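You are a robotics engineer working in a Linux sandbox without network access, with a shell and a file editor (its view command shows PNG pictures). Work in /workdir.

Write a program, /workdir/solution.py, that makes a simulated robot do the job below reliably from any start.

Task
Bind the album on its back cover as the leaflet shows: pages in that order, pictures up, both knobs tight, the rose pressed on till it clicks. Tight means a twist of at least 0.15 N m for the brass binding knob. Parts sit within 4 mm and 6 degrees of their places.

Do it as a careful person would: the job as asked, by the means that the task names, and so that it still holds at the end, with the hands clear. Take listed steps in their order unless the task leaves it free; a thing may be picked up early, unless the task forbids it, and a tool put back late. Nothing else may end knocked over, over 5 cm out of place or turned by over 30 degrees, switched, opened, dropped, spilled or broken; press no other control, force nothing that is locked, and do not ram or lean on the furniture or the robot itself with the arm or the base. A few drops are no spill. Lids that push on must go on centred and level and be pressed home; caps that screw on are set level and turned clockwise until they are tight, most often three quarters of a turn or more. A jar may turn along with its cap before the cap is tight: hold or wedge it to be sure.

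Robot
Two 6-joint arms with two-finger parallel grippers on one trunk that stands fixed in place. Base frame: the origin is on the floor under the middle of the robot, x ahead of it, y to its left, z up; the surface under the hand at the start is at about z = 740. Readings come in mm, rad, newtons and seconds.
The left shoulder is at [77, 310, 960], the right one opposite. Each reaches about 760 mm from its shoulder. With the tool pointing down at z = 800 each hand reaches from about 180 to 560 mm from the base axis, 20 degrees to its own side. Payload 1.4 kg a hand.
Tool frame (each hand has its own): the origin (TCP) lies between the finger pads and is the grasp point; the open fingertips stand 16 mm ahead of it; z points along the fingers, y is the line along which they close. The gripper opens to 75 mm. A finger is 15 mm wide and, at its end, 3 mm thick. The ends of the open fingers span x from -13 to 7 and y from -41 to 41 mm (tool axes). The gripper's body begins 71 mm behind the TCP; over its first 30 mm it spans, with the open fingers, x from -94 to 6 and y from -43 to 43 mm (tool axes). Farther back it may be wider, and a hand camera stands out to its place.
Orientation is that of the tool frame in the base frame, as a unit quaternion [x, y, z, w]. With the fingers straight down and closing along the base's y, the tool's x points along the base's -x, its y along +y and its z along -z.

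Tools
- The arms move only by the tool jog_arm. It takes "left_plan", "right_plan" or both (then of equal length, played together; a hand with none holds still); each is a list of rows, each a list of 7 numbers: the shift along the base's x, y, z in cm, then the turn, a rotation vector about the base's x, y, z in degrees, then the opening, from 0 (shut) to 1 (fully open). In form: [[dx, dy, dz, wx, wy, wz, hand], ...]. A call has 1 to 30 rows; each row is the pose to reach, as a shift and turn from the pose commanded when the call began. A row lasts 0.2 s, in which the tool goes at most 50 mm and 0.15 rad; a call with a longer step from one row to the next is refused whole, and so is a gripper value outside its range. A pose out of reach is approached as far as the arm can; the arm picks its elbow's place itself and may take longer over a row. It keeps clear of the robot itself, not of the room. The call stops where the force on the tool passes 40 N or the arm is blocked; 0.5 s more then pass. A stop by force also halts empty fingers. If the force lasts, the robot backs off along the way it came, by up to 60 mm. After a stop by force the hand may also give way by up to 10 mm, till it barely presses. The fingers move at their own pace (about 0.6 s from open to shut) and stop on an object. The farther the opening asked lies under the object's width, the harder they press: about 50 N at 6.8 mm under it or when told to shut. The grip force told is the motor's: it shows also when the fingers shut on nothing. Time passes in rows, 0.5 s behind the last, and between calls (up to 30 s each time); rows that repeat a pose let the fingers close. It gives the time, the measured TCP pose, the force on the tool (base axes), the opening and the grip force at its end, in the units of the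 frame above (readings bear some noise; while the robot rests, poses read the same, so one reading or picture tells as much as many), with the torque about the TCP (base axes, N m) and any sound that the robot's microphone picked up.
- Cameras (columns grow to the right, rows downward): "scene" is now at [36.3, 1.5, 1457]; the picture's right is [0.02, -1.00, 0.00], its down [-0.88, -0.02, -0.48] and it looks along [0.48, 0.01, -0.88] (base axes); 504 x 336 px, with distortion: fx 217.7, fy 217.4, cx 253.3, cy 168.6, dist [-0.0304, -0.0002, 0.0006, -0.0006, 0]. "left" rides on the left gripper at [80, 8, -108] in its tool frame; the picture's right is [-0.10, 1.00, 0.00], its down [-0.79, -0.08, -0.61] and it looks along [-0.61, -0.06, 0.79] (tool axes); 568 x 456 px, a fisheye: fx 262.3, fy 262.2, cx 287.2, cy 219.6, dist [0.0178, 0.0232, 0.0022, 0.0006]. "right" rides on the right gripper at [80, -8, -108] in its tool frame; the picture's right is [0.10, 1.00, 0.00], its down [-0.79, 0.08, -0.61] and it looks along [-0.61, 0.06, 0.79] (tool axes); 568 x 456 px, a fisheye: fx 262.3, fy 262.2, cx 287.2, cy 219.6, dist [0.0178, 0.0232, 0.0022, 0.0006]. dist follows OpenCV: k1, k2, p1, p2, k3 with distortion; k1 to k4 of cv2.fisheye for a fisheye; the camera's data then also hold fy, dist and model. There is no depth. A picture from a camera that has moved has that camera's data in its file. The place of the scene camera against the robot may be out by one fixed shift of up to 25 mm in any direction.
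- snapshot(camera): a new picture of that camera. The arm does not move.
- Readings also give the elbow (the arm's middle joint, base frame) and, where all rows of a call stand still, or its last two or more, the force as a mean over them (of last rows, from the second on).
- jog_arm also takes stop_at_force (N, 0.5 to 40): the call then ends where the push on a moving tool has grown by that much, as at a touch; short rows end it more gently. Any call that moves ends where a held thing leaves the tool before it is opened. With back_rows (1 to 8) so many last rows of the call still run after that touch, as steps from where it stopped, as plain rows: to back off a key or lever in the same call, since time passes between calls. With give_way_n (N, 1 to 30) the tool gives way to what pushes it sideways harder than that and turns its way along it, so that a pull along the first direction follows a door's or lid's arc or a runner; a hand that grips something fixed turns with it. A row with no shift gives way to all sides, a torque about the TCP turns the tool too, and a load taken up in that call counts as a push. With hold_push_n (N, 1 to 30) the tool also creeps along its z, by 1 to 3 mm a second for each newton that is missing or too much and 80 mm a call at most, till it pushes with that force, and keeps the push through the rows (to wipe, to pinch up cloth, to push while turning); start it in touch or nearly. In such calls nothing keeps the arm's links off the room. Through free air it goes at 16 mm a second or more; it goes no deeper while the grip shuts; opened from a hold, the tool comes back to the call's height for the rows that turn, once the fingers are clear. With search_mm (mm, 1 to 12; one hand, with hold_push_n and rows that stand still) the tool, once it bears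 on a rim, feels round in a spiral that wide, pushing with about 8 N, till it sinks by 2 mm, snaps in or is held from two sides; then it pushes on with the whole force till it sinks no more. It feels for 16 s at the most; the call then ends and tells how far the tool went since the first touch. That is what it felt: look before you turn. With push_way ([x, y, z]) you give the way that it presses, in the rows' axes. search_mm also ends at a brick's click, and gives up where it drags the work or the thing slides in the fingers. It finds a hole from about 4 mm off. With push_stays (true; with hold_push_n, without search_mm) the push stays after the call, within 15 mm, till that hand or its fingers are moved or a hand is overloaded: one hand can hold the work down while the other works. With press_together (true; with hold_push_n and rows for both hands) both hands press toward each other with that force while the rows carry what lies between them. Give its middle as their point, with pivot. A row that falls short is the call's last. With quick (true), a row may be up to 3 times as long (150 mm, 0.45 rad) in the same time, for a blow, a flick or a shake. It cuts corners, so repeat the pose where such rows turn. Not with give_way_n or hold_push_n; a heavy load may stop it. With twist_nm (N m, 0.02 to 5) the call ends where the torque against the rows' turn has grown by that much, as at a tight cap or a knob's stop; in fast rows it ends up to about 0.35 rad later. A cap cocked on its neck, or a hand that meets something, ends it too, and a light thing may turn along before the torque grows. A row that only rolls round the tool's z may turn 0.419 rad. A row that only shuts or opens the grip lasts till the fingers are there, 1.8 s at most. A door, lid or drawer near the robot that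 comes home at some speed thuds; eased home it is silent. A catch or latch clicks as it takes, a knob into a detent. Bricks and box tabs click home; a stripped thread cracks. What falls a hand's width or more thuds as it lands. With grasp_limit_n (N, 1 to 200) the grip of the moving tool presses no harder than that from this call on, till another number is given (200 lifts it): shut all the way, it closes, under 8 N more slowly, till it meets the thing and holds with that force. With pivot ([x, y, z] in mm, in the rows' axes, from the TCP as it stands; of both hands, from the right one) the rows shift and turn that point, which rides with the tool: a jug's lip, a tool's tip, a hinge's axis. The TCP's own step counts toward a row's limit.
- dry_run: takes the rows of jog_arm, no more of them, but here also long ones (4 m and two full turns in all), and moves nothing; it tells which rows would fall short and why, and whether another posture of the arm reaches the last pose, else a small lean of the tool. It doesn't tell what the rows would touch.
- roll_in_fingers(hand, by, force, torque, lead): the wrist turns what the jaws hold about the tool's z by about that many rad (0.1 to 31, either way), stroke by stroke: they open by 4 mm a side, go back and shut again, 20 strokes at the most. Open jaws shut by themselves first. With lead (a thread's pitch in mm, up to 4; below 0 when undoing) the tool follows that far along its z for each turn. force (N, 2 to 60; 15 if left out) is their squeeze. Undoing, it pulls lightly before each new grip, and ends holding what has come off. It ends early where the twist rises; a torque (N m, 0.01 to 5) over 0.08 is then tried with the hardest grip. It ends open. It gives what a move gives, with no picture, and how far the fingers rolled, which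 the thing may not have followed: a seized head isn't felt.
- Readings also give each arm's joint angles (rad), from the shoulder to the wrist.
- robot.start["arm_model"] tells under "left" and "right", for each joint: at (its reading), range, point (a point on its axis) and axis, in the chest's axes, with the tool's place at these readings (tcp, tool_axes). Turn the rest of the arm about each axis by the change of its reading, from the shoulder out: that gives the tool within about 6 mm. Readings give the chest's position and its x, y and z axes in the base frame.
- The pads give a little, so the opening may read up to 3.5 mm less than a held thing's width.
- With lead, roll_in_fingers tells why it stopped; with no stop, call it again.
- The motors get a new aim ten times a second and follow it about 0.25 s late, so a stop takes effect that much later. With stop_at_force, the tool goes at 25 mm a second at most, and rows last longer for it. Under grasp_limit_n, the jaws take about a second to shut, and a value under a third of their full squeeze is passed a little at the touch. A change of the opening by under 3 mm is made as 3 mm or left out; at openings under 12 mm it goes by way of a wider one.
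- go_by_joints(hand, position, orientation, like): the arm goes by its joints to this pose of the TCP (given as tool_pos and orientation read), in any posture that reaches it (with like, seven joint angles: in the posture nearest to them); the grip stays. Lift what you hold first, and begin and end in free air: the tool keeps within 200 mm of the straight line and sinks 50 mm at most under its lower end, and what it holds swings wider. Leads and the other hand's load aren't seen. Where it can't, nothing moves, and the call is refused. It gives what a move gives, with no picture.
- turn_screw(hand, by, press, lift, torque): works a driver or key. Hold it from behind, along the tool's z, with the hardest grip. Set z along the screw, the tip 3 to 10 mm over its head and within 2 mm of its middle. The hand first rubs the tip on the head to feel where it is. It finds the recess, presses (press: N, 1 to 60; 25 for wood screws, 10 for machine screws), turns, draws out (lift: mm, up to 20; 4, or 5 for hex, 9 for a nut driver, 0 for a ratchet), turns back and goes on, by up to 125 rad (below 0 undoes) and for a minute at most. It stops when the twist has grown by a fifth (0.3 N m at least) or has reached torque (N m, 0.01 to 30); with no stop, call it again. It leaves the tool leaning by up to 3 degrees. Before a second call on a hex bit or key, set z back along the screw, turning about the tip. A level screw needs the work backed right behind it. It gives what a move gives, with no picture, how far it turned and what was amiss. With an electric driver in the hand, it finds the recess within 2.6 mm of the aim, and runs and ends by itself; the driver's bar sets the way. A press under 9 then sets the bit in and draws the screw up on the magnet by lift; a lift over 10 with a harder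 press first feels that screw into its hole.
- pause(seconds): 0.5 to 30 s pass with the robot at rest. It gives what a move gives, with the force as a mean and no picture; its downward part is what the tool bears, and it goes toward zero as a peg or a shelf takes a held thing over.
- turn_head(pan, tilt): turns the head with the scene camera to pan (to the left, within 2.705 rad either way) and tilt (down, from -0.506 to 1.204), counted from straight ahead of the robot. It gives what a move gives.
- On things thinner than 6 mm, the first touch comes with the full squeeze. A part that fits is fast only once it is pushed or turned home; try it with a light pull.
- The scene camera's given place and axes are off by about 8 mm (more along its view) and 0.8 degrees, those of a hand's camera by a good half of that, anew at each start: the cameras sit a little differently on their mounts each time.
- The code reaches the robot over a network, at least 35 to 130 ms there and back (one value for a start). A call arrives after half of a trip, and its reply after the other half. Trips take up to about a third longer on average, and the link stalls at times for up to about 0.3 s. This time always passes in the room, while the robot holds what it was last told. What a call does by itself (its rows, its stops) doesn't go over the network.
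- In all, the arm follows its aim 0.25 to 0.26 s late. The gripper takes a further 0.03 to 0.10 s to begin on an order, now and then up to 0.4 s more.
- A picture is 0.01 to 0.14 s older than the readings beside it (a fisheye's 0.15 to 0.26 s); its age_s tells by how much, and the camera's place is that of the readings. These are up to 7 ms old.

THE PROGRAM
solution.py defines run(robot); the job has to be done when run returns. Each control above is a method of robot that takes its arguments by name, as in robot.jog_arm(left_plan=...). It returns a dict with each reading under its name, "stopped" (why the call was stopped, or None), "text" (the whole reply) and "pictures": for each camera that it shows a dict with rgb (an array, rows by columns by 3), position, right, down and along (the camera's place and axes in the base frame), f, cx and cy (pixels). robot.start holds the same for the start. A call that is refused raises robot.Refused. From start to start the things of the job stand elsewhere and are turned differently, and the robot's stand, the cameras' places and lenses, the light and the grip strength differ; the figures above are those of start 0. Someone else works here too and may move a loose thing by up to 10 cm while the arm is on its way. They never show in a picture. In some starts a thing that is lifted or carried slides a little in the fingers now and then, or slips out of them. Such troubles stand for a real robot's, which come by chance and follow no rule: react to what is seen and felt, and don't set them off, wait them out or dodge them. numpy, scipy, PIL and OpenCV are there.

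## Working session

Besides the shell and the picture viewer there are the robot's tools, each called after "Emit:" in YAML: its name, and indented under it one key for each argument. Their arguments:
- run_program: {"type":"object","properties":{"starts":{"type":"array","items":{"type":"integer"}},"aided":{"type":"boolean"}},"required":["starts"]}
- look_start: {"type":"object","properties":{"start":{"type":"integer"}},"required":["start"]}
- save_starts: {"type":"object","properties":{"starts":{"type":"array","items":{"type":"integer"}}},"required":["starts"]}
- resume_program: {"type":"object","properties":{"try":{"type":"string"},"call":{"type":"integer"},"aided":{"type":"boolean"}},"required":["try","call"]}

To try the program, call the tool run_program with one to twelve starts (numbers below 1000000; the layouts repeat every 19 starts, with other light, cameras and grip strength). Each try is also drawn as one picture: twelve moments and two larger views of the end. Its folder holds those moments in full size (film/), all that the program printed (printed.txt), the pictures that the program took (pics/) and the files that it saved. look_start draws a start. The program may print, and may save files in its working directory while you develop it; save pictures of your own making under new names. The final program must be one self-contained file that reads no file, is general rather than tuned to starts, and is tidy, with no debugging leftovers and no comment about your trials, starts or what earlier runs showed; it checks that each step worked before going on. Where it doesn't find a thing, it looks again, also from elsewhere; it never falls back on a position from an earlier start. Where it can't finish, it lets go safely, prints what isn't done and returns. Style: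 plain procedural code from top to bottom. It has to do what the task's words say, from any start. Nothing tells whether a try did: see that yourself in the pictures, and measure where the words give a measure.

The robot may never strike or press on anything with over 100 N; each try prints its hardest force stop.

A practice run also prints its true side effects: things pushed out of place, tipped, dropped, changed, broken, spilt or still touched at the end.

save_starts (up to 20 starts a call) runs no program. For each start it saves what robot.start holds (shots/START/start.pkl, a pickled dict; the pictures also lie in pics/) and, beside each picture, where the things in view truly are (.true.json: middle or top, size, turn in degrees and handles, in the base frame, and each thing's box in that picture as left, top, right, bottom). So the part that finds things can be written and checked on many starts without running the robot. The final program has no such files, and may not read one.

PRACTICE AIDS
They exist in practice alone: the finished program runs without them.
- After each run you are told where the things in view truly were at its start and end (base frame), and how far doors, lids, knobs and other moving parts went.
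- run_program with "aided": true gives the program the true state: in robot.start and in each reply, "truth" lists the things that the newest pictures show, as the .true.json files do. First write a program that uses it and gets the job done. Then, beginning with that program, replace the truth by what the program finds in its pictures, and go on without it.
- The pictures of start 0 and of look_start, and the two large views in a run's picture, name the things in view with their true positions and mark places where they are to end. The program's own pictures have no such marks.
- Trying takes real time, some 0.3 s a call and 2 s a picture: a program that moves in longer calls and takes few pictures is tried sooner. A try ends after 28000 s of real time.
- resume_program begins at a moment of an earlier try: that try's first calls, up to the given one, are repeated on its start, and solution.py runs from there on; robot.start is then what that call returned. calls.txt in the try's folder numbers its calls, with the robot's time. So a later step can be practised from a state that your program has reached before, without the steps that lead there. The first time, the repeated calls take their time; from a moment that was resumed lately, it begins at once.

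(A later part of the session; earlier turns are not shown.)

```bash
cd /workdir; cat src/f_plan.py src/z_main.py src/dev.py
```

```text
# ---------------------------------------------------------------- choosing a grip

def make_grips(kind):
    """Tool poses in the part's frame, by turn about its axis and by style (pitch and height)."""
    part = PARTS[kind]
    spot = np.r_[PLAQUE_AT if is_page(kind) else [0, 0], part["grip_z"]]
    styles = []
    for pitch, lift in GRIP_STYLES:
        touch = np.clip(0.4 + pitch / 10, -2.6, 4.0)
        rise = ((6.9 if pitch > 0 else -6.1) - touch) * np.sin(np.radians(pitch))
        styles.append(hand_pose(UP * (rise + lift), 0, pitch) @ pose([-touch, 0, -16]))
    return np.array([pose(spot, turn) @ styles for turn in range(0, 360, 90 if is_page(kind) else 15)])


def grip_width(kind, grip):
    if is_page(kind):
        return 2 * np.abs(grip[..., :2, 1]) @ PLAQUE_HALF
    return np.full(grip.shape[:-2], 2 * PARTS[kind]["radius"])


def open_width(kind, grip):
    return np.minimum(grip_width(kind, grip) + PARTS[kind]["room"], OPENING)


def beyond_leaflet(points):
    """How far points lie behind the nearest place where the leaflet can stand: leaning back from the board's rear edge."""
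    return points[..., 0] - world["board"][0] - BOARD_HALF[0] - LEAFLET_SLOPE * (points[..., 2] - TABLE_Z)


def pose_costs(arm, tools, openings, blocks):
    """How awkward each tool pose is, for the joints and for the things around; infinite where it is impossible."""
    typical = np.r_[arm["signs"][0] * np.radians(bearing_to(arm, tools[0, :3, 3])), 0.75, 1.0, 1.0, np.pi / 2, 0]
    T = kinematics(arm, typical)[0]
    commands = nudge(T, -reading_error(arm, typical)) @ inverse(T) @ tools
    raised = commands.copy()
    raised[:, 2, 3] += np.maximum(TRAVEL_Z - tools[:, 2, 3], 0)
    q = np.array([solve_joints(arm, commands), solve_joints(arm, raised)])
    to_limit = np.minimum(q - arm["limits"][:, 0], arm["limits"][:, 1] - q).min((0, 2))
    elbow = q[..., 2].min(0)
    costs = np.full(len(tools), np.inf)
    able = (to_limit > 0.08) & (elbow > 0.55)
    tools, to_limit, elbow = tools[able], to_limit[able], elbow[able]
    fingers = FINGER_POINTS + np.sign(FINGER_POINTS) * [0, 0.5, 0] * openings[able, None, None]
    fingers, bulk = (points @ tools[:, :3, :3].transpose(0, 2, 1) + tools[:, None, :3, 3] for points in (fingers, BULK_POINTS))
    hand = np.concatenate([fingers, bulk], 1)
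    room = clearance(fingers, blocks).min(1, initial=99)
    over_ground = (hand[..., 2] - np.where(off_board(hand) < 2, BOARD_Z, TABLE_Z)).min(1, initial=99)
    fine = (room > 1) & (over_ground > 0.8) & (clearance(bulk, blocks, 15).min(1, initial=99) > 6)
    fine &= (bulk[..., 2].min(1, initial=999) > BOARD_Z + 15) & (hand[..., 0].min(1, initial=999) > NEAREST_X)
    pitch = np.degrees(np.arcsin(-tools[:, 2, 0]))
    cost = ((pitch - 5) / 22) ** 2 + (pitch < 0) + 25 * tools[:, 2, 1] ** 2
    cost += 8 * np.maximum(1 - elbow, 0) ** 2 + 10 * np.maximum(0.4 - to_limit, 0) ** 2 + np.maximum(9 - room, 0) ** 2 / 12
    cost += np.maximum(beyond_leaflet(hand).max(1, initial=-99) + 10, 0) / 8
    cost += np.maximum(NEAREST_X + 40 - hand[..., 0].min(1, initial=999), 0) / 25
    cost += np.maximum(hand[..., 1].max(1, initial=0) - world["board"][1] - BOARD_HALF[1] - 70, 0) / 8
    costs[able] = np.where(fine, cost, np.inf)
    return costs


def grip_costs(kind, T, blocks):
    """The cost of each grip on a part at T, by hand, turn and style."""
    grips = PARTS[kind]["grips"]
    near = [b for b in blocks if length(b[0][:2, 3] - T[:2, 3]) < length(b[1]) + b[2] + 200]
    tools, openings = (T @ grips).reshape(-1, 4, 4), open_width(kind, grips).ravel()
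    costs = np.array([pose_costs(arm, tools, openings, near) for arm in arms.values()]).reshape(2, *grips.shape[:2])
    return costs + 0.03 * grip_width(kind, grips) * is_page(kind) + 0.7 * GRIP_STYLES[:, 1]


def best_pair(kind, takes, gives, goal):
    """The grip that best serves both to take a part and to set it at goal. A round part may arrive turned."""
    total = takes + (gives if is_page(kind) else gives.min(1, keepdims=True))
    hand, turn, style = key = np.unravel_index(total.argmin(), total.shape)
    if not is_page(kind):
        goal = goal @ pose([0, 0, 0], 15.0 * (gives[hand, :, style].argmin() - turn))
    return dict(cost=total[key], key=key, arm=list(arms.values())[hand], grip=PARTS[kind]["grips"][turn, style], goal=goal)


def free_spots(thing, blocks):
    """Poses on the bare board where a part can be set down."""
    kind = thing["kind"]
    places = plane_points(world["board"] - BOARD_HALF + 30, world["board"] + BOARD_HALF, BOARD_Z, 12).reshape(-1, 3)
    handy = (world["jig"] - [80, 0] + thing["pose"][:2, 3]) / 2
    places = places[np.argsort(length(places[:, :2] - handy))]
    if is_page(kind):
        half = PARTS[kind]["half"]
        cover, margin, yaws = plane_points(-half, half + 1, 0, half / [4, 6]).reshape(-1, 3), 8, range(0, 360, 15)
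    else:
        cover, margin, yaws = np.zeros((1, 3)), PARTS[kind]["radius"] + 25, [0]
    places = places[clearance(places, blocks) > margin + np.abs(cover).max(0)[0]]
    spots = []
    for yaw in yaws:
        points = places[:, None] + apply(pose([0, 0, 0], yaw), cover)
        free = places[(clearance(points, blocks).min(1) > margin) & (off_board(points).max(1) < 5 - margin)]
        for _ in range(6 if is_page(kind) else 40):
            if len(free):
                spots.append(pose(free[0], yaw))
                free = free[length(free - free[0]) > 35]
    return spots


def grip_frame(thing):
    """The frame that grips are laid out in. A leaning round part is gripped as if it stood straighter."""
    T, part = thing["pose"], PARTS[thing["kind"]]
    if is_page(thing["kind"]) or tilt_of(T) < 5:
        return T
    back = np.cross(T[:3, 2], UP)
    back *= np.radians(min(tilt_of(T), part["rights_from"])) / length(back)
    return nudge(T @ pose(UP * part["height"] / 2), np.r_[0, 0, 0, back]) @ pose(-UP * part["height"] / 2)


def blocks_around(thing):
    return album_blocks() + [block for other in world["loose"] if other is not thing for block in blocks_of(other)]


def plan_move(thing, target, liked=None):
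    """How to take a part and where to bring it: to its target, or first to a spot where it can be gripped anew."""
    kind, T, blocks = thing["kind"], grip_frame(thing), blocks_around(thing)
    takes = grip_costs(kind, T, blocks)
    takes[:, np.abs((T @ PARTS[kind]["grips"])[:, 0, :3, 1] @ thing["pose"][:3, 2]) > 0.1] = np.inf
    if liked is not None:
        takes[liked] -= 1.5
    for hand, turn, _ in thing.get("failed", ()):
        takes[hand, turn] += 5
    gives = grip_costs(kind, nudge(target, 5 * UP), album_blocks())
    if kind == "knob":
        gives = np.max([np.roll(gives, steps, 1) for steps in range(FIRST_TURN // 15 + 1)], 0)
    best = dict(best_pair(kind, takes, gives, target), relay=False)
    if T is not thing["pose"]:
        best["cost"] = np.inf
    if best["cost"] > takes.min() + RELAY_COST + 3:
        for spot in free_spots(thing, blocks):
            there = grip_costs(kind, spot, blocks)
            plan = dict(best_pair(kind, takes, there, spot), relay=True)
            onward = best_pair(kind, there, gives, target)["cost"]
            plan["cost"] += RELAY_COST + min(onward, 40 + length(spot[:2, 3] - target[:2, 3]) / 10)
            best = min(best, plan, key=lambda option: option["cost"])
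    return best if np.isfinite(best["cost"]) else None


def plan_aside(thing):
    """The best free spot to set a part down with the grip that holds it."""
    kind, blocks = thing["kind"], blocks_around(thing)
    takes = np.full((2, *PARTS[kind]["grips"].shape[:2]), np.inf)
    takes[thing["plan"]["key"]] = 0
    plans = [best_pair(kind, takes, grip_costs(kind, spot, blocks), spot) for spot in free_spots(thing, blocks)]
    return min(plans, key=lambda plan: plan["cost"])


def plan_strokes(thing):
    """The hand and the grip that can turn a placed knob farthest in one stroke, and the turns that the stroke runs between."""
    others = album_blocks()[:3] + [block for other in world["placed"] if other is not thing for block in blocks_of(other)]
    costs = grip_costs("knob", thing["pose"], others)
    best = -np.inf, None
    for hand, style, turn in np.argwhere(np.isfinite(costs).transpose(0, 2, 1) & (GRIP_STYLES[:, 1:] == 0)):
        worst = np.maximum.accumulate(np.roll(costs[hand, :, style], -turn))
        merit = np.sqrt(np.arange(len(worst))) * 4 - worst
        if merit.max() > best[0] and merit.argmax() > 1:
            arm, grip = list(arms.values())[hand], PARTS["knob"]["grips"][0, style]
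            best = merit.max(), (arm, grip, 15.0 * (turn + merit.argmax()), 15.0 * turn)
    require(best[1], "no hand can turn the knob")
    return best[1]


def look_around(robot, place):
    """Pictures of a place from up to three sides."""
    pics = []
    eyes = np.array([[0, 90], [0, -90], [90, 0], [-90, 0], [-90, 70], [-90, -70], [-170, 0], [-150, 90], [-150, -90]])
    turns = np.array([hand_pose([0, 0, 0], yaw, pitch) for yaw in range(-180, 180, 15) for pitch in (0, 15, 30)])
    for eye in np.c_[eyes + place[:2], np.full(len(eyes), BOARD_Z + 205)]:
        options = []
        for arm in arms.values():
            tools = turns.copy()
            tools[:, :3, 3] = eye - tools[:, :3, :3] @ arm["mount"][:3, 3]
            sight = (place - eye) / length(place - eye) @ (tools[:, :3, :3] @ arm["mount"][:3, :3])
            costs = pose_costs(arm, tools, np.zeros(len(tools)), []) + 2 * arm["parked"]
            costs[(sight[:, 2] < 0.74) | (sight[:, 1] > -0.12) | (sight[:, 1] < -0.6)] = np.inf
            options.append((costs.min(), arm, tools[costs.argmin()]))
        cost, arm, tool = min(options, key=lambda option: option[0])
        if cost < 12 and travel(robot, arm, tool, 0):
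            pics.append(look(robot, arm))
        if len(pics) == 3:
            break
    return pics


# ---------------------------------------------------------------- the job

def steps():
    """The leaflet's steps: each part, and its place on the back cover."""
    z = COVER_SLAB
    for page in ("red page", "teal page", "yellow page"):
        yield page, [0, 0, z]
        z += PARTS[page]["slab"]
        for hole in HOLES:
            yield "ring", [*hole, z]
        z += PARTS["ring"]["height"]
    yield "front cover", [0, 0, z]
    for hole in HOLES:
        yield "knob", [*hole, z + PARTS["front cover"]["slab"]]
    yield "rose", [*PLAQUE_AT, z + PARTS["front cover"]["plaque"]]


def goal_of(kind, place):
    """A step's pose. The rose goes by the front cover, which has some play on the posts."""
    T = world["album"] @ pose(place)
    if kind == "rose":
        T[:2, 3] = apply(placed_cover()["pose"], [*PLAQUE_AT, PARTS["front cover"]["plaque"]])[:2]
    return T


def check_album(robot):
    """Measure the album anew, and its front cover once that is on."""
    pics = look_around(robot, world["album"][:3, 3] + 25 * UP)
    measure_album(pics)
    if cover := placed_cover():
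        T, share = fit_near(pics, cover["pose"], "front cover", [2, 2, 0.5, 0.2, 0.2, 2])
        trace("cover", gap(T, cover["pose"]) * D6, share)
        if share > 0.55:
            cover["pose"] = T


def free_hands(robot):
    """After a setback: set aside what a hand still holds, open the fingers and draw them up."""
    for arm in arms.values():
        thing = arm["load"]
        if thing and (thing["kind"] == "rose" and world["clicked"] or has_taken(robot, arm)):
            world["lost"], arm["load"] = (thing["kind"], middle_of(thing)), None
        if arm["load"]:
            put_down(robot, arm, plan_aside(arm["load"])["goal"])
        elif true_tool(arm)[2, 3] < TRAVEL_Z:
            set_fingers(robot, arm, max(arm["opening"], arm["width"] + 12))
            slide(robot, arm, 45 * UP)


def find_in_place(pics, kind, goal):
    """List the missing part if the pictures show it in its place, or caught on its way there. Returns whether they do."""
    if kind == "rose":
        rose = dict(kind=kind, pose=goal, fast=True)
        found = measure_loose(pics, rose, 14)
        if found:
            world["placed" if world["clicked"] and length(gap(rose["pose"], goal)[:2]) < 4 else "loose"].append(rose)
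        return found
    heights = [goal[2, 3] + THREAD_START * (kind == "knob")] + [BOARD_Z + z for z, _, _ in PARTS[kind]["ledges"][1:]]
    for z in heights:
        thing = dict(kind=kind, pose=nudge(goal, UP * (z - goal[2, 3])), turn=0.0, near_seat=False, idle=[])
        if is_at(pics, kind, thing["pose"]):
            thing.update(fast=kind != "knob", on_post=True)
            world["placed" if z == heights[0] else "loose"].append(thing)
            return True
    return False


def find_lost(robot, goal):
    """Look for the part that is missing: in its place, on a post, or around where it was last."""
    kind, place = world["lost"]
    pics = look_around(robot, np.r_[place[:2], min(place[2], goal[2, 3])])
    del world["lost"]
    if not pics or length(place[:2] - goal[:2, 3]) < 80 and find_in_place(pics, kind, goal):
        return
    notice_parts(pics, place[:2], np.array([200, 200]))
    for thing in world["loose"]:
        if thing["kind"] == kind != "rose" and length(middle_of(thing)[:2] - place[:2]) < 120:
            measure_loose(pics, thing, 6)


def survey_all(robot):
    world["mirages"].clear()
    pics = [pic for arm in arms.values() for pic in survey(robot, arm)]
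    notice_parts(pics + look_around(robot, world["album"][:3, 3]), world["board"], np.array([280, 560]))


def bring(robot, kind, goal):
    """Take the handiest part of a kind, one that lies on something first, and bring it a move nearer to its place."""
    things = [thing for thing in world["loose"] if thing["kind"] == kind]
    if not things:
        survey_all(robot)
        things = [thing for thing in world["loose"] if thing["kind"] == kind]
    require(things, f"no {kind} is to be seen")
    if kind == "rose" and not measure_loose(look_around(robot, middle_of(things[0])), things[0], 12):
        give_up_on(things[0])
    options = [(plan, thing) for thing in things if (plan := plan_move(thing, goal))]
    if not options:
        world["loose"] = [thing for thing in world["loose"] if thing["kind"] != kind]
        raise Setback(f"no hand can take the {kind}")
    plan, thing = min(options, key=lambda option: option[0]["cost"] - 100 * (middle_of(option[1])[2] > BOARD_Z + 6.5 and kind == "ring"))
    trace("STEP", kind, plan["arm"]["hand"], GRIP_STYLES[plan["key"][2]], plan["cost"], plan["relay"], thing["pose"][:3, 3])
    plan = go_over(robot, thing, plan, goal)
    take(robot, thing, plan)
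    if plan["relay"]:
        put_down(robot, plan["arm"], plan["goal"])
    else:
        set_on_album(robot, plan["arm"], plan["goal"])


def do_step(robot, index, kind, place):
    """Work at one step till its part is on and fast. Returns whether it is."""
    unsure = kind == "rose"
    for _ in range(14):
        try:
            if unsure:
                free_hands(robot)
                check_album(robot)
                unsure = False
            if "lost" in world:
                find_lost(robot, goal_of(kind, place))
            if len(world["placed"]) == index:
                bring(robot, kind, goal_of(kind, place))
            if len(world["placed"]) > index:
                if not world["placed"][index]["fast"]:
                    screw_home(robot, world["placed"][index])
                return True
        except (*TROUBLES, robot.Refused) as trouble:
            print(f"Step {index + 1}: {trouble}.")
            trace("SETBACK", trouble if isinstance(trouble, Setback) else __import__("traceback").format_exc(), level=1 if isinstance(trouble, Setback) else 0)
            unsure = True
    return False


def get_ready(robot):
    """Find the board, calibrate both arms on it and list the parts."""
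    for arm in arms.values():
        park(robot, arm)
    require("board" in world or find_back_cover(robot), "the back cover isn't to be seen")
    pics = []
    for arm in arms.values():
        views = calibrate(robot, arm) or calibrate(robot, arm)
        require(views, f"the {arm['hand']} camera can't be located on the board")
        world.setdefault("album", pose([*world["jig"], BOARD_Z]))
        pics += views + survey(robot, arm)
    measure_album([pic for pic in pics if pic["located"]])
    notice_parts(pics, world["board"], np.array([280, 560]))
    trace([t["kind"] for t in world["loose"]])


def bind_album(robot):
    """Returns the kinds of the parts that aren't on and fast."""
    todo = list(steps())
    for index, (kind, place) in enumerate(todo):
        if kind == "rose":
            for again in (index - 2, index - 1):
                world["placed"][again].update(fast=False, near_seat=True)
                if not do_step(robot, again, *todo[again]):
                    return ["knob", "rose"]
        if not do_step(robot, index, kind, place):
            return [kind for kind, _ in todo[index:]]
    return []


def run(robot):
    for kind in PARTS:
        PARTS[kind]["grips"] = make_grips(kind)
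    missing = [kind for kind, _ in steps()]
    for hand in SIDE:
        set_up_arm(robot.start, hand)
    for _ in range(2):
        try:
            get_ready(robot)
        except (*TROUBLES, robot.Refused) as trouble:
            print(f"Getting ready: {trouble}.")
        else:
            missing = bind_album(robot)
            break
    for _ in range(3):
        try:
            if missing:
                free_hands(robot)
            for arm in arms.values():
                park(robot, arm)
            break
        except (*TROUBLES, robot.Refused) as trouble:
            print(f"Clearing the hands: {trouble}.")
    print("Not done: " + ", ".join(missing) + "." if missing else "The album is bound, both knobs are tight and the rose has clicked.")
# ---- development only
import pickle, time
np.set_printoptions(precision=2, suppress=True, linewidth=220)
LOG = []
LAST = {}
VERBOSE = 0
TRACE = []
def trace(*a, level=1):
    a = ['[%d %.0fs]' % (len(LOG), LAST.get('t', 0)), *[round(float(x), 2) if isinstance(x, (float, np.floating)) else x for x in a]]
    TRACE.append(' '.join(map(str, a)))
    if level <= VERBOSE: print(*a, flush=True)
class Logged:
    def __init__(self, robot):
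        self.r = robot; self.start = robot.start; self.Refused = robot.Refused; LAST.update(robot.start)
    def __getattr__(self, name):
        def call(**k):
            try: r = getattr(self.r, name)(**k)
            except self.r.Refused as e:
                LOG.append((name, k, 'refused ' + str(e))); trace('REFUSED', name, e); raise
            LOG.append((name, k, r)); LAST.update(r)
            if r.get('stopped'): trace('STOPPED', r['stopped'][:90], level=0 if 'left the' in r['stopped'] else 1)
            for ln in r['text'].split('\n'):
                if name != 'dry_run' and any(w in ln for w in ('out of reach', 'sound', 'heard', 'micro')): trace('TEXT', ln[:200])
            return r
        return call
def truth(name):
    return [t for t in LAST.get('truth', []) if name in t['name']]
_run = run
def run(robot):
    t0 = time.process_time()
    try: _run(Logged(robot))
    finally:
        trace('cpu', time.process_time() - t0)
        if not getattr(robot, 'is_replay', False) is True: 
            pickle.dump((robot.start, LOG), open('log.pkl', 'wb')); open('trace.txt', 'w').write('\n'.join(TRACE) + '\n')
def resume(robot, name):
    a, w = pickle.load(open(f'/workdir/dev/state_{name}.pkl', 'rb')); arms.update(a); world.update(w)
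    for kind in PARTS: PARTS[kind]["grips"] = make_grips(kind)
    note_readings(robot.start)
D6 = np.array([1, 1, 1, 57.3, 57.3, 57.3])
def tk(name, near):
    ts = truth(name)
    if not ts: return None
    t = min(ts, key=lambda t: length(np.array(t['centre']) - near))
    return np.array(t['centre']), t['yaw'], t['tilt']
```

```bash
cd /workdir; cat src/g_act.py; cat dev/cal.py; cat dev/t59.py
```

```text
# ---------------------------------------------------------------- taking and setting down

def give_up_on(thing):
    """A listed part isn't there: it has been moved, or it was something else."""
    remove(world["loose"], thing)
    world["lost"] = thing["kind"], middle_of(thing)
    world["mirages"].append(middle_of(thing))
    raise Setback(f"the {thing['kind']} isn't where it was")


def rose_has_slid(pic, T):
    """Whether the held rose has left the pose T, by a shift or by a turn between the pads."""
    middle, axis = middle_of(dict(kind="rose", pose=T)), T[:3, 2]
    axes = [Rotation.from_rotvec(turn * pic["tool"][:3, 1]).apply(axis) for turn in (0, -0.7, 0.7)]
    fits = [measure_rose([pic], dict(kind="rose", pose=axis_pose(middle, axis, "rose")), 6) for axis in axes]
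    trace("held rose", gap(fits[0][0], T)[:3], [round(float(f[1]), 2) for f in fits], level=2)
    return length(gap(fits[0][0], T)[:3]) > 4.5 or max(share for _, share in fits) > fits[0][1] + 0.12


def look_at_load(robot, arm, strict=True):
    """Look, and measure how the held part sits in the fingers. A round part that has slid has to be gripped anew."""
    pic, thing = look(robot, arm), arm["load"]
    kind = thing["kind"]
    T = expected = pic["tool"] @ thing["in_hand"]
    if kind == "rose":
        require(not (strict and rose_has_slid(pic, T)), "the rose slid in the fingers")
    else:
        doubt = [3, 3, 1, 3, 3, 3] if is_page(kind) else [2, 2, 0.1, 0.5, 0.5, 0.01]
        T, share = fit_near([pic], T, kind, doubt)
        slid = length(apply(T, holes_of(kind)) - apply(expected, holes_of(kind))).max()
        trace("load", kind, gap(inverse(pic["tool"]) @ T, thing["in_hand"]) * D6, share, slid, pic["located"], level=2 if slid > 1.5 or share < 0.5 else 3)
        require(not strict or share > 0.35 and (is_page(kind) or slid < 2), f"the {kind} slid in the fingers")
        if is_page(kind) and share > 0.35 and slid > 2:
            thing["in_hand"] = inverse(pic["tool"]) @ T
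    thing.update(pose=T, seen_in_hand=inverse(pic["tool"]) @ T)
    return pic


def go_over(robot, thing, plan, target):
    """Bring the open hand over a part and measure the part. Returns the plan for it as it really lies."""
    kind = thing["kind"]
    for _ in range(3):
        arm, key = plan["arm"], plan["key"]
        thing["failed"] = thing.get("failed", []) + [key]
        tool = grip_frame(thing) @ plan["grip"]
        require(travel(robot, arm, nudge(tool, 40 * UP), open_width(kind, plan["grip"])), f"the way to the {kind} is blocked")
        if not measure_loose([look(robot, arm)], thing, 4):
            give_up_on(thing)
        thing["failed"].pop()
        plan = plan_move(thing, target, key)
        require(plan, f"no hand can take the {kind}")
        if plan["key"] == key:
            return plan
    raise Setback(f"no steady grip found for the {kind}")


def take(robot, thing, plan):
    """Sink the open fingers round a part, shut them and lift it."""
    kind, arm = thing["kind"], plan["arm"]
    thing["failed"].append(plan["key"])
    come_down(robot, arm, reach_for(arm, nudge(grip_frame(thing) @ plan["grip"], 6 * UP - LAG)), [0, 0, 16])
    pic = look(robot, arm)
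    require(measure_loose([pic], thing, 2) or kind == "rose", f"the {kind} has moved")
    tool = grip_frame(thing) @ plan["grip"]
    miss = gap(nudge(tool, 6 * UP), pic["tool"])
    trace("grip miss", miss * D6, arm["force"], level=2)
    require(length(miss[:3]) < 20, f"the hand doesn't get down to the {kind}")
    slide(robot, arm, miss - np.r_[6 * UP, 0, 0, 0])
    set_fingers(robot, arm, 0)
    pic = look(robot, arm)
    trace("shut", gap(pic["tool"], tool) * D6, arm["force"], arm["width"], level=2)
    require(abs(arm["width"] - grip_width(kind, plan["grip"]) + 1.5) < 4, f"the fingers missed the {kind}")
    T = thing["pose"]
    if not is_page(kind):
        T = nudge(T, -pic["tool"][:3, 1] * [1, 1, 0] * apply(inverse(pic["tool"]), middle_of(thing))[1])
    if kind != "rose":
        T = fit_pose([pic], T, kind, [2, 2, 0.02, 0.02, 0.02, 3 if is_page(kind) else 0.02], (5, 3, 2, 2))[0]
    thing.update(in_hand=inverse(pic["tool"]) @ T, lean=inverse(grip_frame(thing)) @ thing["pose"], width=arm["width"],
                 plan=plan, failed=[], on_post=False)
    arm["load"], world["clicked"] = thing, False
    remove(world["loose"], thing)
    slide(robot, arm, 20 * UP)
    look_at_load(robot, arm)


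def let_go(robot, arm):
    thing, arm["load"] = arm["load"], None
    set_fingers(robot, arm, open_width(thing["kind"], thing["plan"]["grip"]))
    slide(robot, arm, 45 * UP)


def put_down(robot, arm, spot):
    """Set the held part on the bare board. One that leans in the fingers rights itself there."""
    thing = arm["load"]
    rise = PARTS[thing["kind"]].get("radius", 0) * np.sin(np.radians(tilt_of(thing["lean"])))
    touching = nudge(spot @ thing["lean"], rise * UP)
    travel(robot, arm, nudge(touching @ inverse(thing["in_hand"]), 25 * UP))
    look_at_load(robot, arm, False)
    require(length(thing["pose"][:2, 3] - spot[:2, 3]) < 25, "the way to the free spot is blocked")
    come_down(robot, arm, reach_for(arm, nudge(touching @ inverse(thing["in_hand"]), -LAG)), [0, 0, 16])
    let_go(robot, arm)
    thing["pose"] = spot if is_page(thing["kind"]) else pose(spot[:3, 3])
    world["loose"].append(thing)


# ---------------------------------------------------------------- threading parts on

def line_up(robot, arm, goal):
    """Bring the held part down to the pose goal, till its holes are in their places."""
    thing = arm["load"]
    holes = holes_of(thing["kind"])
    require(travel(robot, arm, nudge(goal @ inverse(thing["in_hand"]), 18 * UP)), "the way to the album is blocked")
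    look_at_load(robot, arm)
    command = reach_for(arm, nudge(goal @ inverse(thing["seen_in_hand"]), -LAG))
    for count in range(8):
        come_down(robot, arm, command, apply(thing["in_hand"], holes.mean(0)))
        pic = look_at_load(robot, arm)
        miss = apply(goal, holes) - apply(thing["pose"], holes)
        trace("miss", miss.ravel(), tilt_of(thing["pose"]), arm["force"], level=2)
        lined_up = length(miss[:, :2]).max() < 0.8 + 0.1 * count and miss[:, 2].max() < 2.5 and tilt_of(thing["pose"]) < 1.5
        if lined_up or miss[:, 2].min() > 3 + PARTS[thing["kind"]]["ledges"][0][2]:
            break
        command = nudge(command, gap(goal @ inverse(thing["seen_in_hand"]), pic["tool"]) / (1.2 + count / 2))


def sink_to(robot, arm, commands):
    """Play these commands and look. Returns how many of its ledges the held part is past."""
    send(robot, arm, fill_rows(arm["command"], commands))
    look_at_load(robot, arm)
    kind = arm["load"]["kind"]
    height = apply(arm["load"]["pose"], holes_of(kind))[:, 2].max() - BOARD_Z
    return sum(height < top - sink for top, _, sink in PARTS[kind]["ledges"])


def has_taken(robot, arm):
    """Whether a held knob has taken on a thread: then the front cover comes along when it is lifted a little."""
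    knob, rest = arm["load"], arm["command"]
    if knob["kind"] != "knob" or length(apply(inverse(world["album"]), middle_of(knob))[:2] - HOLES).min() > 6:
        return False
    heights = []
    for command in (rest, nudge(arm["read"], 10 * UP)):
        send(robot, arm, fill_rows(arm["command"], [command] * 3))
        pic = look_at_load(robot, arm, False)
        cover, _ = fit_near([pic], placed_cover()["pose"], "front cover", [3, 3, 5, 2, 2, 2])
        heights.append([apply(inverse(cover), middle_of(knob))[2], middle_of(knob)[2]])
    send(robot, arm, fill_rows(arm["command"], [rest] * 2))
    from_cover, from_board = np.subtract(heights[1], heights[0])
    trace("taken?", from_cover, from_board)
    return from_cover < from_board / 2


def ease_on(robot, arm, goal):
    """Ease the held part past its ledges. Where it catches, lift it and try where the posts now seem to be."""
    thing = arm["load"]
    kind = thing["kind"]
    holes, ledges = holes_of(kind), PARTS[kind]["ledges"]
    line_up(robot, arm, nudge(goal, UP * (BOARD_Z + ledges[0][0] + 3 - goal[2, 3])))
    middle = apply(goal, holes).mean(0)
    offsets = plane_points([-5, -5], [5.1, 5.1], 0, 0.2)[..., :2]
    belief = np.exp(-0.5 * (length(offsets) / (1.5 if kind == "rose" else 0.7)) ** 2)
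    command = nudge(arm["command"], UP * (BOARD_Z - apply(thing["pose"], holes)[:, 2].mean()))
    stage, caught, gain, last = 0, False, 0.7, np.zeros(3)
    for _ in range(25):
        top, _, sink = ledges[stage]
        rows = [nudge(command, UP * (top + rise)) for rise in (8.5, 8.5, 2, -3 - sink, -6 - sink)]
        passed = sink_to(robot, arm, rows[:4] if caught else rows[3:4])
        miss = (apply(thing["pose"], holes).mean(0) - middle)[:2]
        turn = np.radians(wrap(yaw_of(goal) - yaw_of(thing["pose"]))) * UP * is_page(kind)
        trace("peck", stage, apply(thing["pose"], holes)[:, 2].max() - BOARD_Z, miss, np.degrees(turn[2]), tilt_of(thing["pose"]), arm["force"], level=2)
        if passed <= stage and arm["force"][2] < 2:
            passed = sink_to(robot, arm, rows[4:])
            trace("deeper", apply(thing["pose"], holes)[:, 2].max() - BOARD_Z, (apply(thing["pose"], holes).mean(0) - middle)[:2], arm["force"], level=2)
        if passed == len(ledges) or has_taken(robot, arm):
            return
        stage, caught = passed, passed <= stage
        for k, (_, play, _) in enumerate(ledges[:passed + caught]):
            belief = belief * (0.5 + 0.45 * np.tanh((length(offsets - miss) - play) / 0.4) * (1 if k == passed else -1))
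        if caught:
            aim = offsets[np.unravel_index(blur(belief, 2).argmax(), belief.shape)]
            shift = np.r_[aim - miss, 0] + np.cross(turn, command[:3, 3] - middle)
            gain = max(0.35, 0.65 * gain) if shift @ last < 0 else min(0.7, 1.3 * gain)
            command, last = nudge(command, gain * np.r_[shift, turn]), shift
    raise Setback(f"the {kind} doesn't go on")


def set_on_album(robot, arm, goal):
    """Thread the held part on, let go and see that it is there. A knob gets its first turn, the rose its press."""
    thing = arm["load"]
    kind = thing["kind"]
    ease_on(robot, arm, goal)
    if kind == "knob":
        goal = nudge(goal, THREAD_START * UP)
        commands = [pressing(arm, T, 3) for T in turned(arm, goal[:3, 3], np.linspace(0, FIRST_TURN, 13))]
        send(robot, arm, fill_rows(arm["command"], commands + turned(arm, goal[:3, 3], [FIRST_TURN])))
        thing.update(turn=0.0, near_seat=False, idle=[])
    else:
        slide(robot, arm, UP * (goal[2, 3] + 0.8 - thing["pose"][2, 3]))
    if kind == "rose":
        press_home(robot, arm)
    let_go(robot, arm)
    pic = look(robot, arm)
    if kind != "rose" and not is_at([pic], kind, goal):
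        world["lost"] = kind, goal[:3, 3]
        raise Setback(f"the {kind} isn't in its place")
    thing.update(pose=goal, fast=kind != "knob")
    world["placed"].append(thing)
    measure_album([pic])


# ---------------------------------------------------------------- fastening

def turned(arm, axis, angles):
    """The present command, turned clockwise by these angles about the upright line through the true point axis."""
    pivot = axis + arm["read"][:3, 3] - true_tool(arm)[:3, 3]
    return [pose(pivot, -angle) @ pose(-pivot) @ arm["command"] for angle in angles]


def twist_at(arm, axis):
    """The torque against a clockwise turn about the upright line through axis."""
    return arm["moment"][2] + np.cross(true_tool(arm)[:3, 3] - axis, arm["force"])[2] / 1000


def grip_in_place(robot, arm, knob, grip, depth):
    """Centre the open fingers on a knob that sits on its post, no more than depth too low, and shut them.

    Returns how far off they were at first.
    """
    misses = []
    for count in range(6):
        pic = look(robot, arm)
        T, share = fit_pose([pic], knob["pose"], "knob", FLAT_DOUBT, (4, 3, 2, 2))
        knob["pose"] = T if share > 0.6 else knob["pose"]
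        miss = gap(knob["pose"] @ grip, pic["tool"])
        misses.append(miss[:3])
        trace("regrip", miss * D6, arm["force"], level=2)
        slack = 0.15 * count
        if abs(miss[:3] @ pic["tool"][:3, 1]) < 1.5 + 2 * slack and length(miss[:2]) < 2.5 + 2 * slack and -1.3 - slack < miss[2] < depth + slack:
            break
        slide(robot, arm, 0.7 * miss)
    set_fingers(robot, arm, 0)
    return misses[0]


def holds(arm, kind):
    return abs(arm["width"] - 2 * PARTS[kind]["radius"] + 1) < 2


def open_in_place(robot, arm, opening):
    """Take all strain off the arm, then open the fingers."""
    send(robot, arm, fill_rows(arm["command"], [arm["read"]]))
    set_fingers(robot, arm, opening)


def orbit(arm, knob, grip, first, last, step):
    """Commands that carry the hand round the knob's axis, from one turn to another."""
    turns = np.linspace(first, last, int(abs(last - first) / step) + 2)
    commands = [command_for(arm, knob["pose"] @ pose([0, 0, 0], turn) @ grip) for turn in turns]
    return [T for T in commands if T is not None]


def stroke(robot, arm, knob, grip, first, last):
    """Turn the gripped knob clockwise: briskly while it runs free, in small steps once the twist rises. Returns the turn reached."""
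    axis, middle, turn = knob["pose"][:3, 3], (first + last) / 2, first
    feeling = 4 * knob["near_seat"]
    while turn > last + 4 and holds(arm, "knob") and length(arm["force"][:2]) < 7:
        far = knob["turn"] + first - turn < 360 * (THREAD_START - 1.3)
        idle = np.clip(np.median(knob["idle"] or [0.08]), 0, 0.15)
        if feeling:
            whole = send(robot, arm, turned(arm, axis, [2.5] * 2))
            twist = twist_at(arm, axis) - idle
            feeling = 4 if twist > 0.07 else feeling - 1
            knob["fast"] = twist > TIGHT and not far and length(arm["force"][:2]) < 7
            trace("feel", first - turn, twist, arm["force"], arm["width"], level=2)
            ended = twist > TIGHT or not whole
        else:
            aim = last if far or turn - last < 45 else turn - 36
            commands = [pressing(arm, T, 2) for T in orbit(arm, knob, grip, turn, aim, 8 if far else 5)]
            whole = send(robot, arm, fill_rows(arm["command"], commands), twist_nm=0.22)
            feeling = 4 * (not whole or twist_at(arm, axis) > idle + 0.12)
            knob["idle"] += [twist_at(arm, axis)] * (not feeling)
            trace("brisk", first - aim, twist_at(arm, axis), arm["force"], level=2)
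            ended = not commands or aim == last and not feeling
        turn = middle + wrap(yaw_of(true_tool(arm) @ inverse(grip)) - yaw_of(knob["pose"]) - middle)
        if ended:
            break
    knob["near_seat"] = feeling > 0
    return turn


def screw_home(robot, knob):
    """Turn a knob clockwise, stroke by stroke, till it is tight."""
    arm, grip, first, last = plan_strokes(knob)
    grip = nudge(grip, 0.5 * UP)
    opening, start = open_width("knob", grip), pose([0, 0, 0], first) @ grip
    trace("strokes", arm["hand"], first, last, np.degrees(np.arcsin(-grip[2, 0])))
    require(travel(robot, arm, nudge(knob["pose"] @ start, 30 * UP), opening), "the way to the knob is blocked")
    if not is_at([look(robot, arm)], "knob", knob["pose"]):
        if knob["turn"] < 180:
            remove(world["placed"], knob)
            world["lost"] = "knob", middle_of(knob)
        raise Setback("the knob isn't to be seen on its post")
    send(robot, arm, fill_rows(arm["command"], [reach_for(arm, nudge(knob["pose"] @ start, -LAG))], 10))
    trim, vain = np.zeros(3), 0
    for count in range(60):
        height = max(THREAD_START - knob["turn"] / 360, 0)
        trim += grip_in_place(robot, arm, knob, start, 1.3 + min(height, 1.5)) * 0.6 * (count > 0)
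        turn = stroke(robot, arm, knob, grip, first, last)
        knob["pose"] = nudge(knob["pose"], -UP * min(height, (first - turn) / 360))
        knob["turn"] += first - turn
        trace("stroke", knob["turn"], twist_at(arm, knob["pose"][:3, 3]), arm["force"], arm["width"], trim, level=2)
        open_in_place(robot, arm, opening)
        vain = vain + 1 if first - turn < 20 else 0
        if knob["fast"] or vain == 3 or knob["turn"] > 360 * (THREAD_START + 3):
            break
        back = orbit(arm, knob, grip, turn, first, 7.5)
        send(robot, arm, fill_rows(arm["command"], [nudge(T, trim * k / len(back)) for k, T in enumerate(back, 1)]))
    slide(robot, arm, 45 * UP)
    require(knob["fast"], "the knob doesn't get tight")


def press_home(robot, arm):
    """Press the held rose straight down, harder and harder, till one step after its click."""
    rest = arm["command"]
    for force in range(5, 40, 5):
        clicked = world["clicked"]
        whole = send(robot, arm, fill_rows(arm["command"], [pressing(arm, rest, force)] * 3, 10))
        trace("press", force, arm["force"], world["clicked"], level=2)
        if clicked or not whole:
            break
    send(robot, arm, fill_rows(arm["command"], [rest] * 2, 10))
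    require(world["clicked"], "the rose doesn't click")


"""replay of get_ready on the first calls of a run"""
import pickle,io,contextlib,numpy as np,sys,glob,os
from replay import *
class Cal(Replay):
    def __init__(s,run,noise=0,seed=0):
        s.start,s.log=pickle.load(open(f'/workdir/dev/cal/{run}.pkl','rb')); s.i=0; s.stop=None
        rng=np.random.default_rng(seed)
        for n,k,r in s.log:
            if n=='snapshot' and noise:
                p=r['pictures'][k['camera']]; p['rgb']=np.clip(p['rgb']+rng.normal(size=p['rgb'].shape[:2]+(1,))*noise+0.5,0,255).astype(np.uint8)
RUNS=sorted(os.path.basename(f)[:-4] for f in glob.glob('/workdir/dev/cal/*.pkl'))
def ready(run,patch=None,path='/workdir/solution.py',noise=0):
    m=module(path); r=Cal(run,noise); m.bind_album=lambda robot:(_ for _ in ()).throw(Done())
    if patch: patch(m)
    try:
        with contextlib.redirect_stdout(io.StringIO()): m.run(r)
    except Done: pass
    return m,r
from cal import *
m0=None
run='032_start48'; got=[]
def patch(m):
    f=m.search_grid_attitude
    def s(pic,arm,camera,bare,span):
        got.append((len(m.LOG),dict(pic),dict(arm),camera,bare,span)); return f(pic,arm,camera,bare,span)
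    m.search_grid_attitude=s
m,r=ready(run,patch); globals().update({k:v for k,v in m.__dict__.items() if k[0]!='_' and k!='run'})
import time
for c,pic,arm,camera,bare,span in got[:1]:
    lines, _ = line_image(pic, bare, 1.0)
    spots = on_plane(camera, arm["rays"][bare], BOARD_Z)
    middle = np.average(spots, 0, length(spots - camera[:3, 3]) ** -4)
    raster = plane_points(middle - 128, middle + 127.5, BOARD_Z, 1.0)
    window = np.exp(-0.5 * (length(raster - middle) / 75) ** 2).astype(np.float32)
    turns, scales = np.meshgrid(np.radians(np.arange(-span, span + 0.1, 0.4)), np.arange(0.87, 1.15, 0.007))
    def squareness(tilt_x, tilt_y):
        tilted = nudge(camera, np.radians([0, 0, 0, tilt_x, tilt_y, 0]))
        image = cv2.copyMakeBorder(sample(lines, project(pic, raster, tilted)) * window, 0, 256, 0, 256, 0)
        spectrum = np.fft.fftshift(length(cv2.dft(image, flags=cv2.DFT_COMPLEX_OUTPUT)))
        score = sum(sample(spectrum, 256 + (512 * order / GRID / scales)[..., None] * np.dstack([np.sin(a), np.cos(a)])) for order in (2, 3, 4) for a in (turns, turns + np.pi / 2))
        best = np.unravel_index(score.argmax(), score.shape)
        return score[best], tilt_x, tilt_y, np.degrees(turns[best]), scales[best]
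    t=time.time(); R=np.array([[squareness(a,b) for b in range(-5,4)] for a in range(-5,6)]); print(time.time()-t, c, bare.sum(), middle-camera[:3,3])
    print((R[...,0]/10).round().astype(int)); print(R[...,4].round(2))
```

```bash
cd /workdir/dev; python3 t59.py; cat replay.py; cat t57.py; ls cal; grep -n calibrate ../runs/032_start48/trace.txt 2>/dev/null | head; ls ../runs | tail -15
```

```text
0.763939380645752 6 27072 [  49.6   -60.84 -245.89]
[[234 232 235 243 260 266 242 219 225]
 [239 237 265 282 292 282 252 244 221]
 [251 271 298 341 359 343 314 270 231]
 [261 289 336 376 402 396 346 298 259]
 [266 310 349 381 408 406 367 325 269]
 [281 314 355 384 399 411 375 317 273]
 [294 329 364 389 411 411 358 329 270]
 [304 333 364 391 412 417 365 317 276]
 [316 340 363 398 421 394 349 314 274]
 [322 344 367 384 394 379 342 306 277]
 [328 339 360 370 378 360 327 307 268]]
[[1.07 1.07 1.08 1.08 1.07 1.07 1.07 1.04 1.02]
 [1.05 1.06 1.07 1.06 1.05 1.05 1.04 1.02 1.02]
 [1.04 1.06 1.06 1.05 1.04 1.04 1.02 1.02 1.  ]
 [1.03 1.05 1.05 1.04 1.03 1.02 1.02 1.01 1.  ]
 [1.05 1.04 1.03 1.03 1.02 1.02 1.01 1.   1.  ]
 [1.03 1.03 1.02 1.02 1.01 1.   1.   1.   0.98]
 [1.02 1.02 1.01 1.   1.   1.   0.99 0.98 0.98]
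 [1.01 1.   1.   1.   0.99 0.98 0.98 0.97 0.96]
 [1.   1.   0.99 0.98 0.98 0.98 0.97 0.96 0.95]
 [0.99 0.98 0.98 0.98 0.97 0.97 0.96 0.95 0.95]
 [0.98 0.98 0.97 0.97 0.96 0.96 0.95 0.95 0.95]]
import pickle, runpy, types, sys, numpy as np
class Done(BaseException): pass
class Replay:
    is_replay=True
    class Refused(Exception): pass
    def __init__(s,run,stop=None):
        s.start,s.log=pickle.load(open(f'/workdir/runs/{run}/log.pkl','rb')); s.i=0; s.stop=stop
    def __getattr__(s,name):
        def call(**k):
            if s.i>=len(s.log) or s.i==s.stop: raise Done()
            n,kk,r=s.log[s.i]
            if n!=name: print('diverged at',s.i,n,name); raise Done()
            s.i+=1
            if isinstance(r,str): raise s.Refused(r)
            return r
        return call
def module(path='/workdir/solution.py'):
    m=types.ModuleType('sol'); exec(compile(open(path).read(),path,'exec'),m.__dict__); return m
def replay(run,stop=None,path='/workdir/solution.py',patch=None):
    m=module(path); r=Replay(run,stop)
    if patch: patch(m)
    try: m.run(r)
    except Done: pass
    return m,r
from cal import *
import cv2
from PIL import Image
pics=[]
def patch(m):
    f=m.keep_sample
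    def k(arm,pic): pics.append((len(m.LOG),dict(pic),dict(arm),)); f(arm,pic)
    m.keep_sample=k
m,r=ready(sys.argv[1],patch); ims=[]
for c,pic,arm in pics:
    if c not in (6,8,10,21,23,25): continue
    raster = m.plane_points(m.world["board"] - m.BOARD_HALF - 60, m.world["board"] + m.BOARD_HALF + 60, m.BOARD_Z, 2.0)
    px=m.project(pic,raster); im=(m.sample(pic['colour']*pic['free'][...,None],px)).clip(0,255).astype(np.uint8)
    im[np.abs(m.off_board(raster))<1.2]=(255,0,0); im[np.abs(m.box_distance(raster[...,:2]-m.world['jig'],m.COVER_HALF))<1.2]=(255,0,0)
    ims.append(im); print(c,m.gap(pic['pose'],pic['read']@arm['mount'])*m.D6)
Image.fromarray(np.vstack([np.hstack(ims[i:i+3]) for i in range(0,len(ims),3)])).save('/tmp/s.png')
027_start19.pkl
027_start24.pkl
027_start30.pkl
027_start34.pkl
030_start19.pkl
030_start24.pkl
030_start26.pkl
030_start30.pkl
030_start31.pkl
030_start37.pkl
031_start39.pkl
031_start40.pkl
031_start41.pkl
031_start42.pkl
031_start43.pkl
031_start45.pkl
032_start46.pkl
032_start47.pkl
032_start48.pkl
032_start50.pkl
032_start51.pkl
032_start52.pkl
032_start54.pkl
032_start55.pkl
032_start56.pkl
032_start59.pkl
032_start61.pkl
032_start62.pkl
1:[6 12s] calibrate left 0 0.68 12.84
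2:[8 16s] calibrate left 45 0.85 23.85
3:[10 22s] calibrate left -45 0.61 25.86
12:[21 45s] calibrate right 0 0.78 19.71
13:[23 50s] calibrate right 45 0.64 12.68
14:[25 56s] calibrate right -45 0.83 17.84
031_start42
031_start43
031_start45
032_start46
032_start47
032_start48
032_start50
032_start51
032_start52
032_start54
032_start55
032_start56
032_start59
032_start61
032_start62
```

```bash
cd /workdir/dev; python3 pic.py 032_start48 3 1 6 8 10 21 23 25; cat pic.py | head -20
```

```text
"""python3 dev/pic.py RUN cols scale [crop=l,t,r,b] call…  -> /tmp/s.png (pictures by log index)"""
import sys,pickle,numpy as np,cv2
from PIL import Image
st,log=pickle.load(open(f'/workdir/runs/{sys.argv[1]}/log.pkl','rb'))
cols,scale=int(sys.argv[2]),float(sys.argv[3]); a=sys.argv[4:]; crop=None
if a[0].startswith('crop='): crop=[int(x) for x in a.pop(0)[5:].split(',')]
ims=[]
for c in a:
    n,k,r=log[int(c)-1]
    im=r['pictures'][k['camera']]['rgb']
    if crop: im=im[crop[1]:crop[3],crop[0]:crop[2]]
    im=cv2.resize(np.ascontiguousarray(im),None,fx=scale,fy=scale,interpolation=cv2.INTER_CUBIC)
    cv2.putText(im,c,(4,16),0,0.5,(255,255,0),1); ims.append(im)
while len(ims)%cols: ims.append(0*ims[0])
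Image.fromarray(np.vstack([np.hstack(ims[i:i+cols]) for i in range(0,len(ims),cols)])).save('/tmp/s.png')
```

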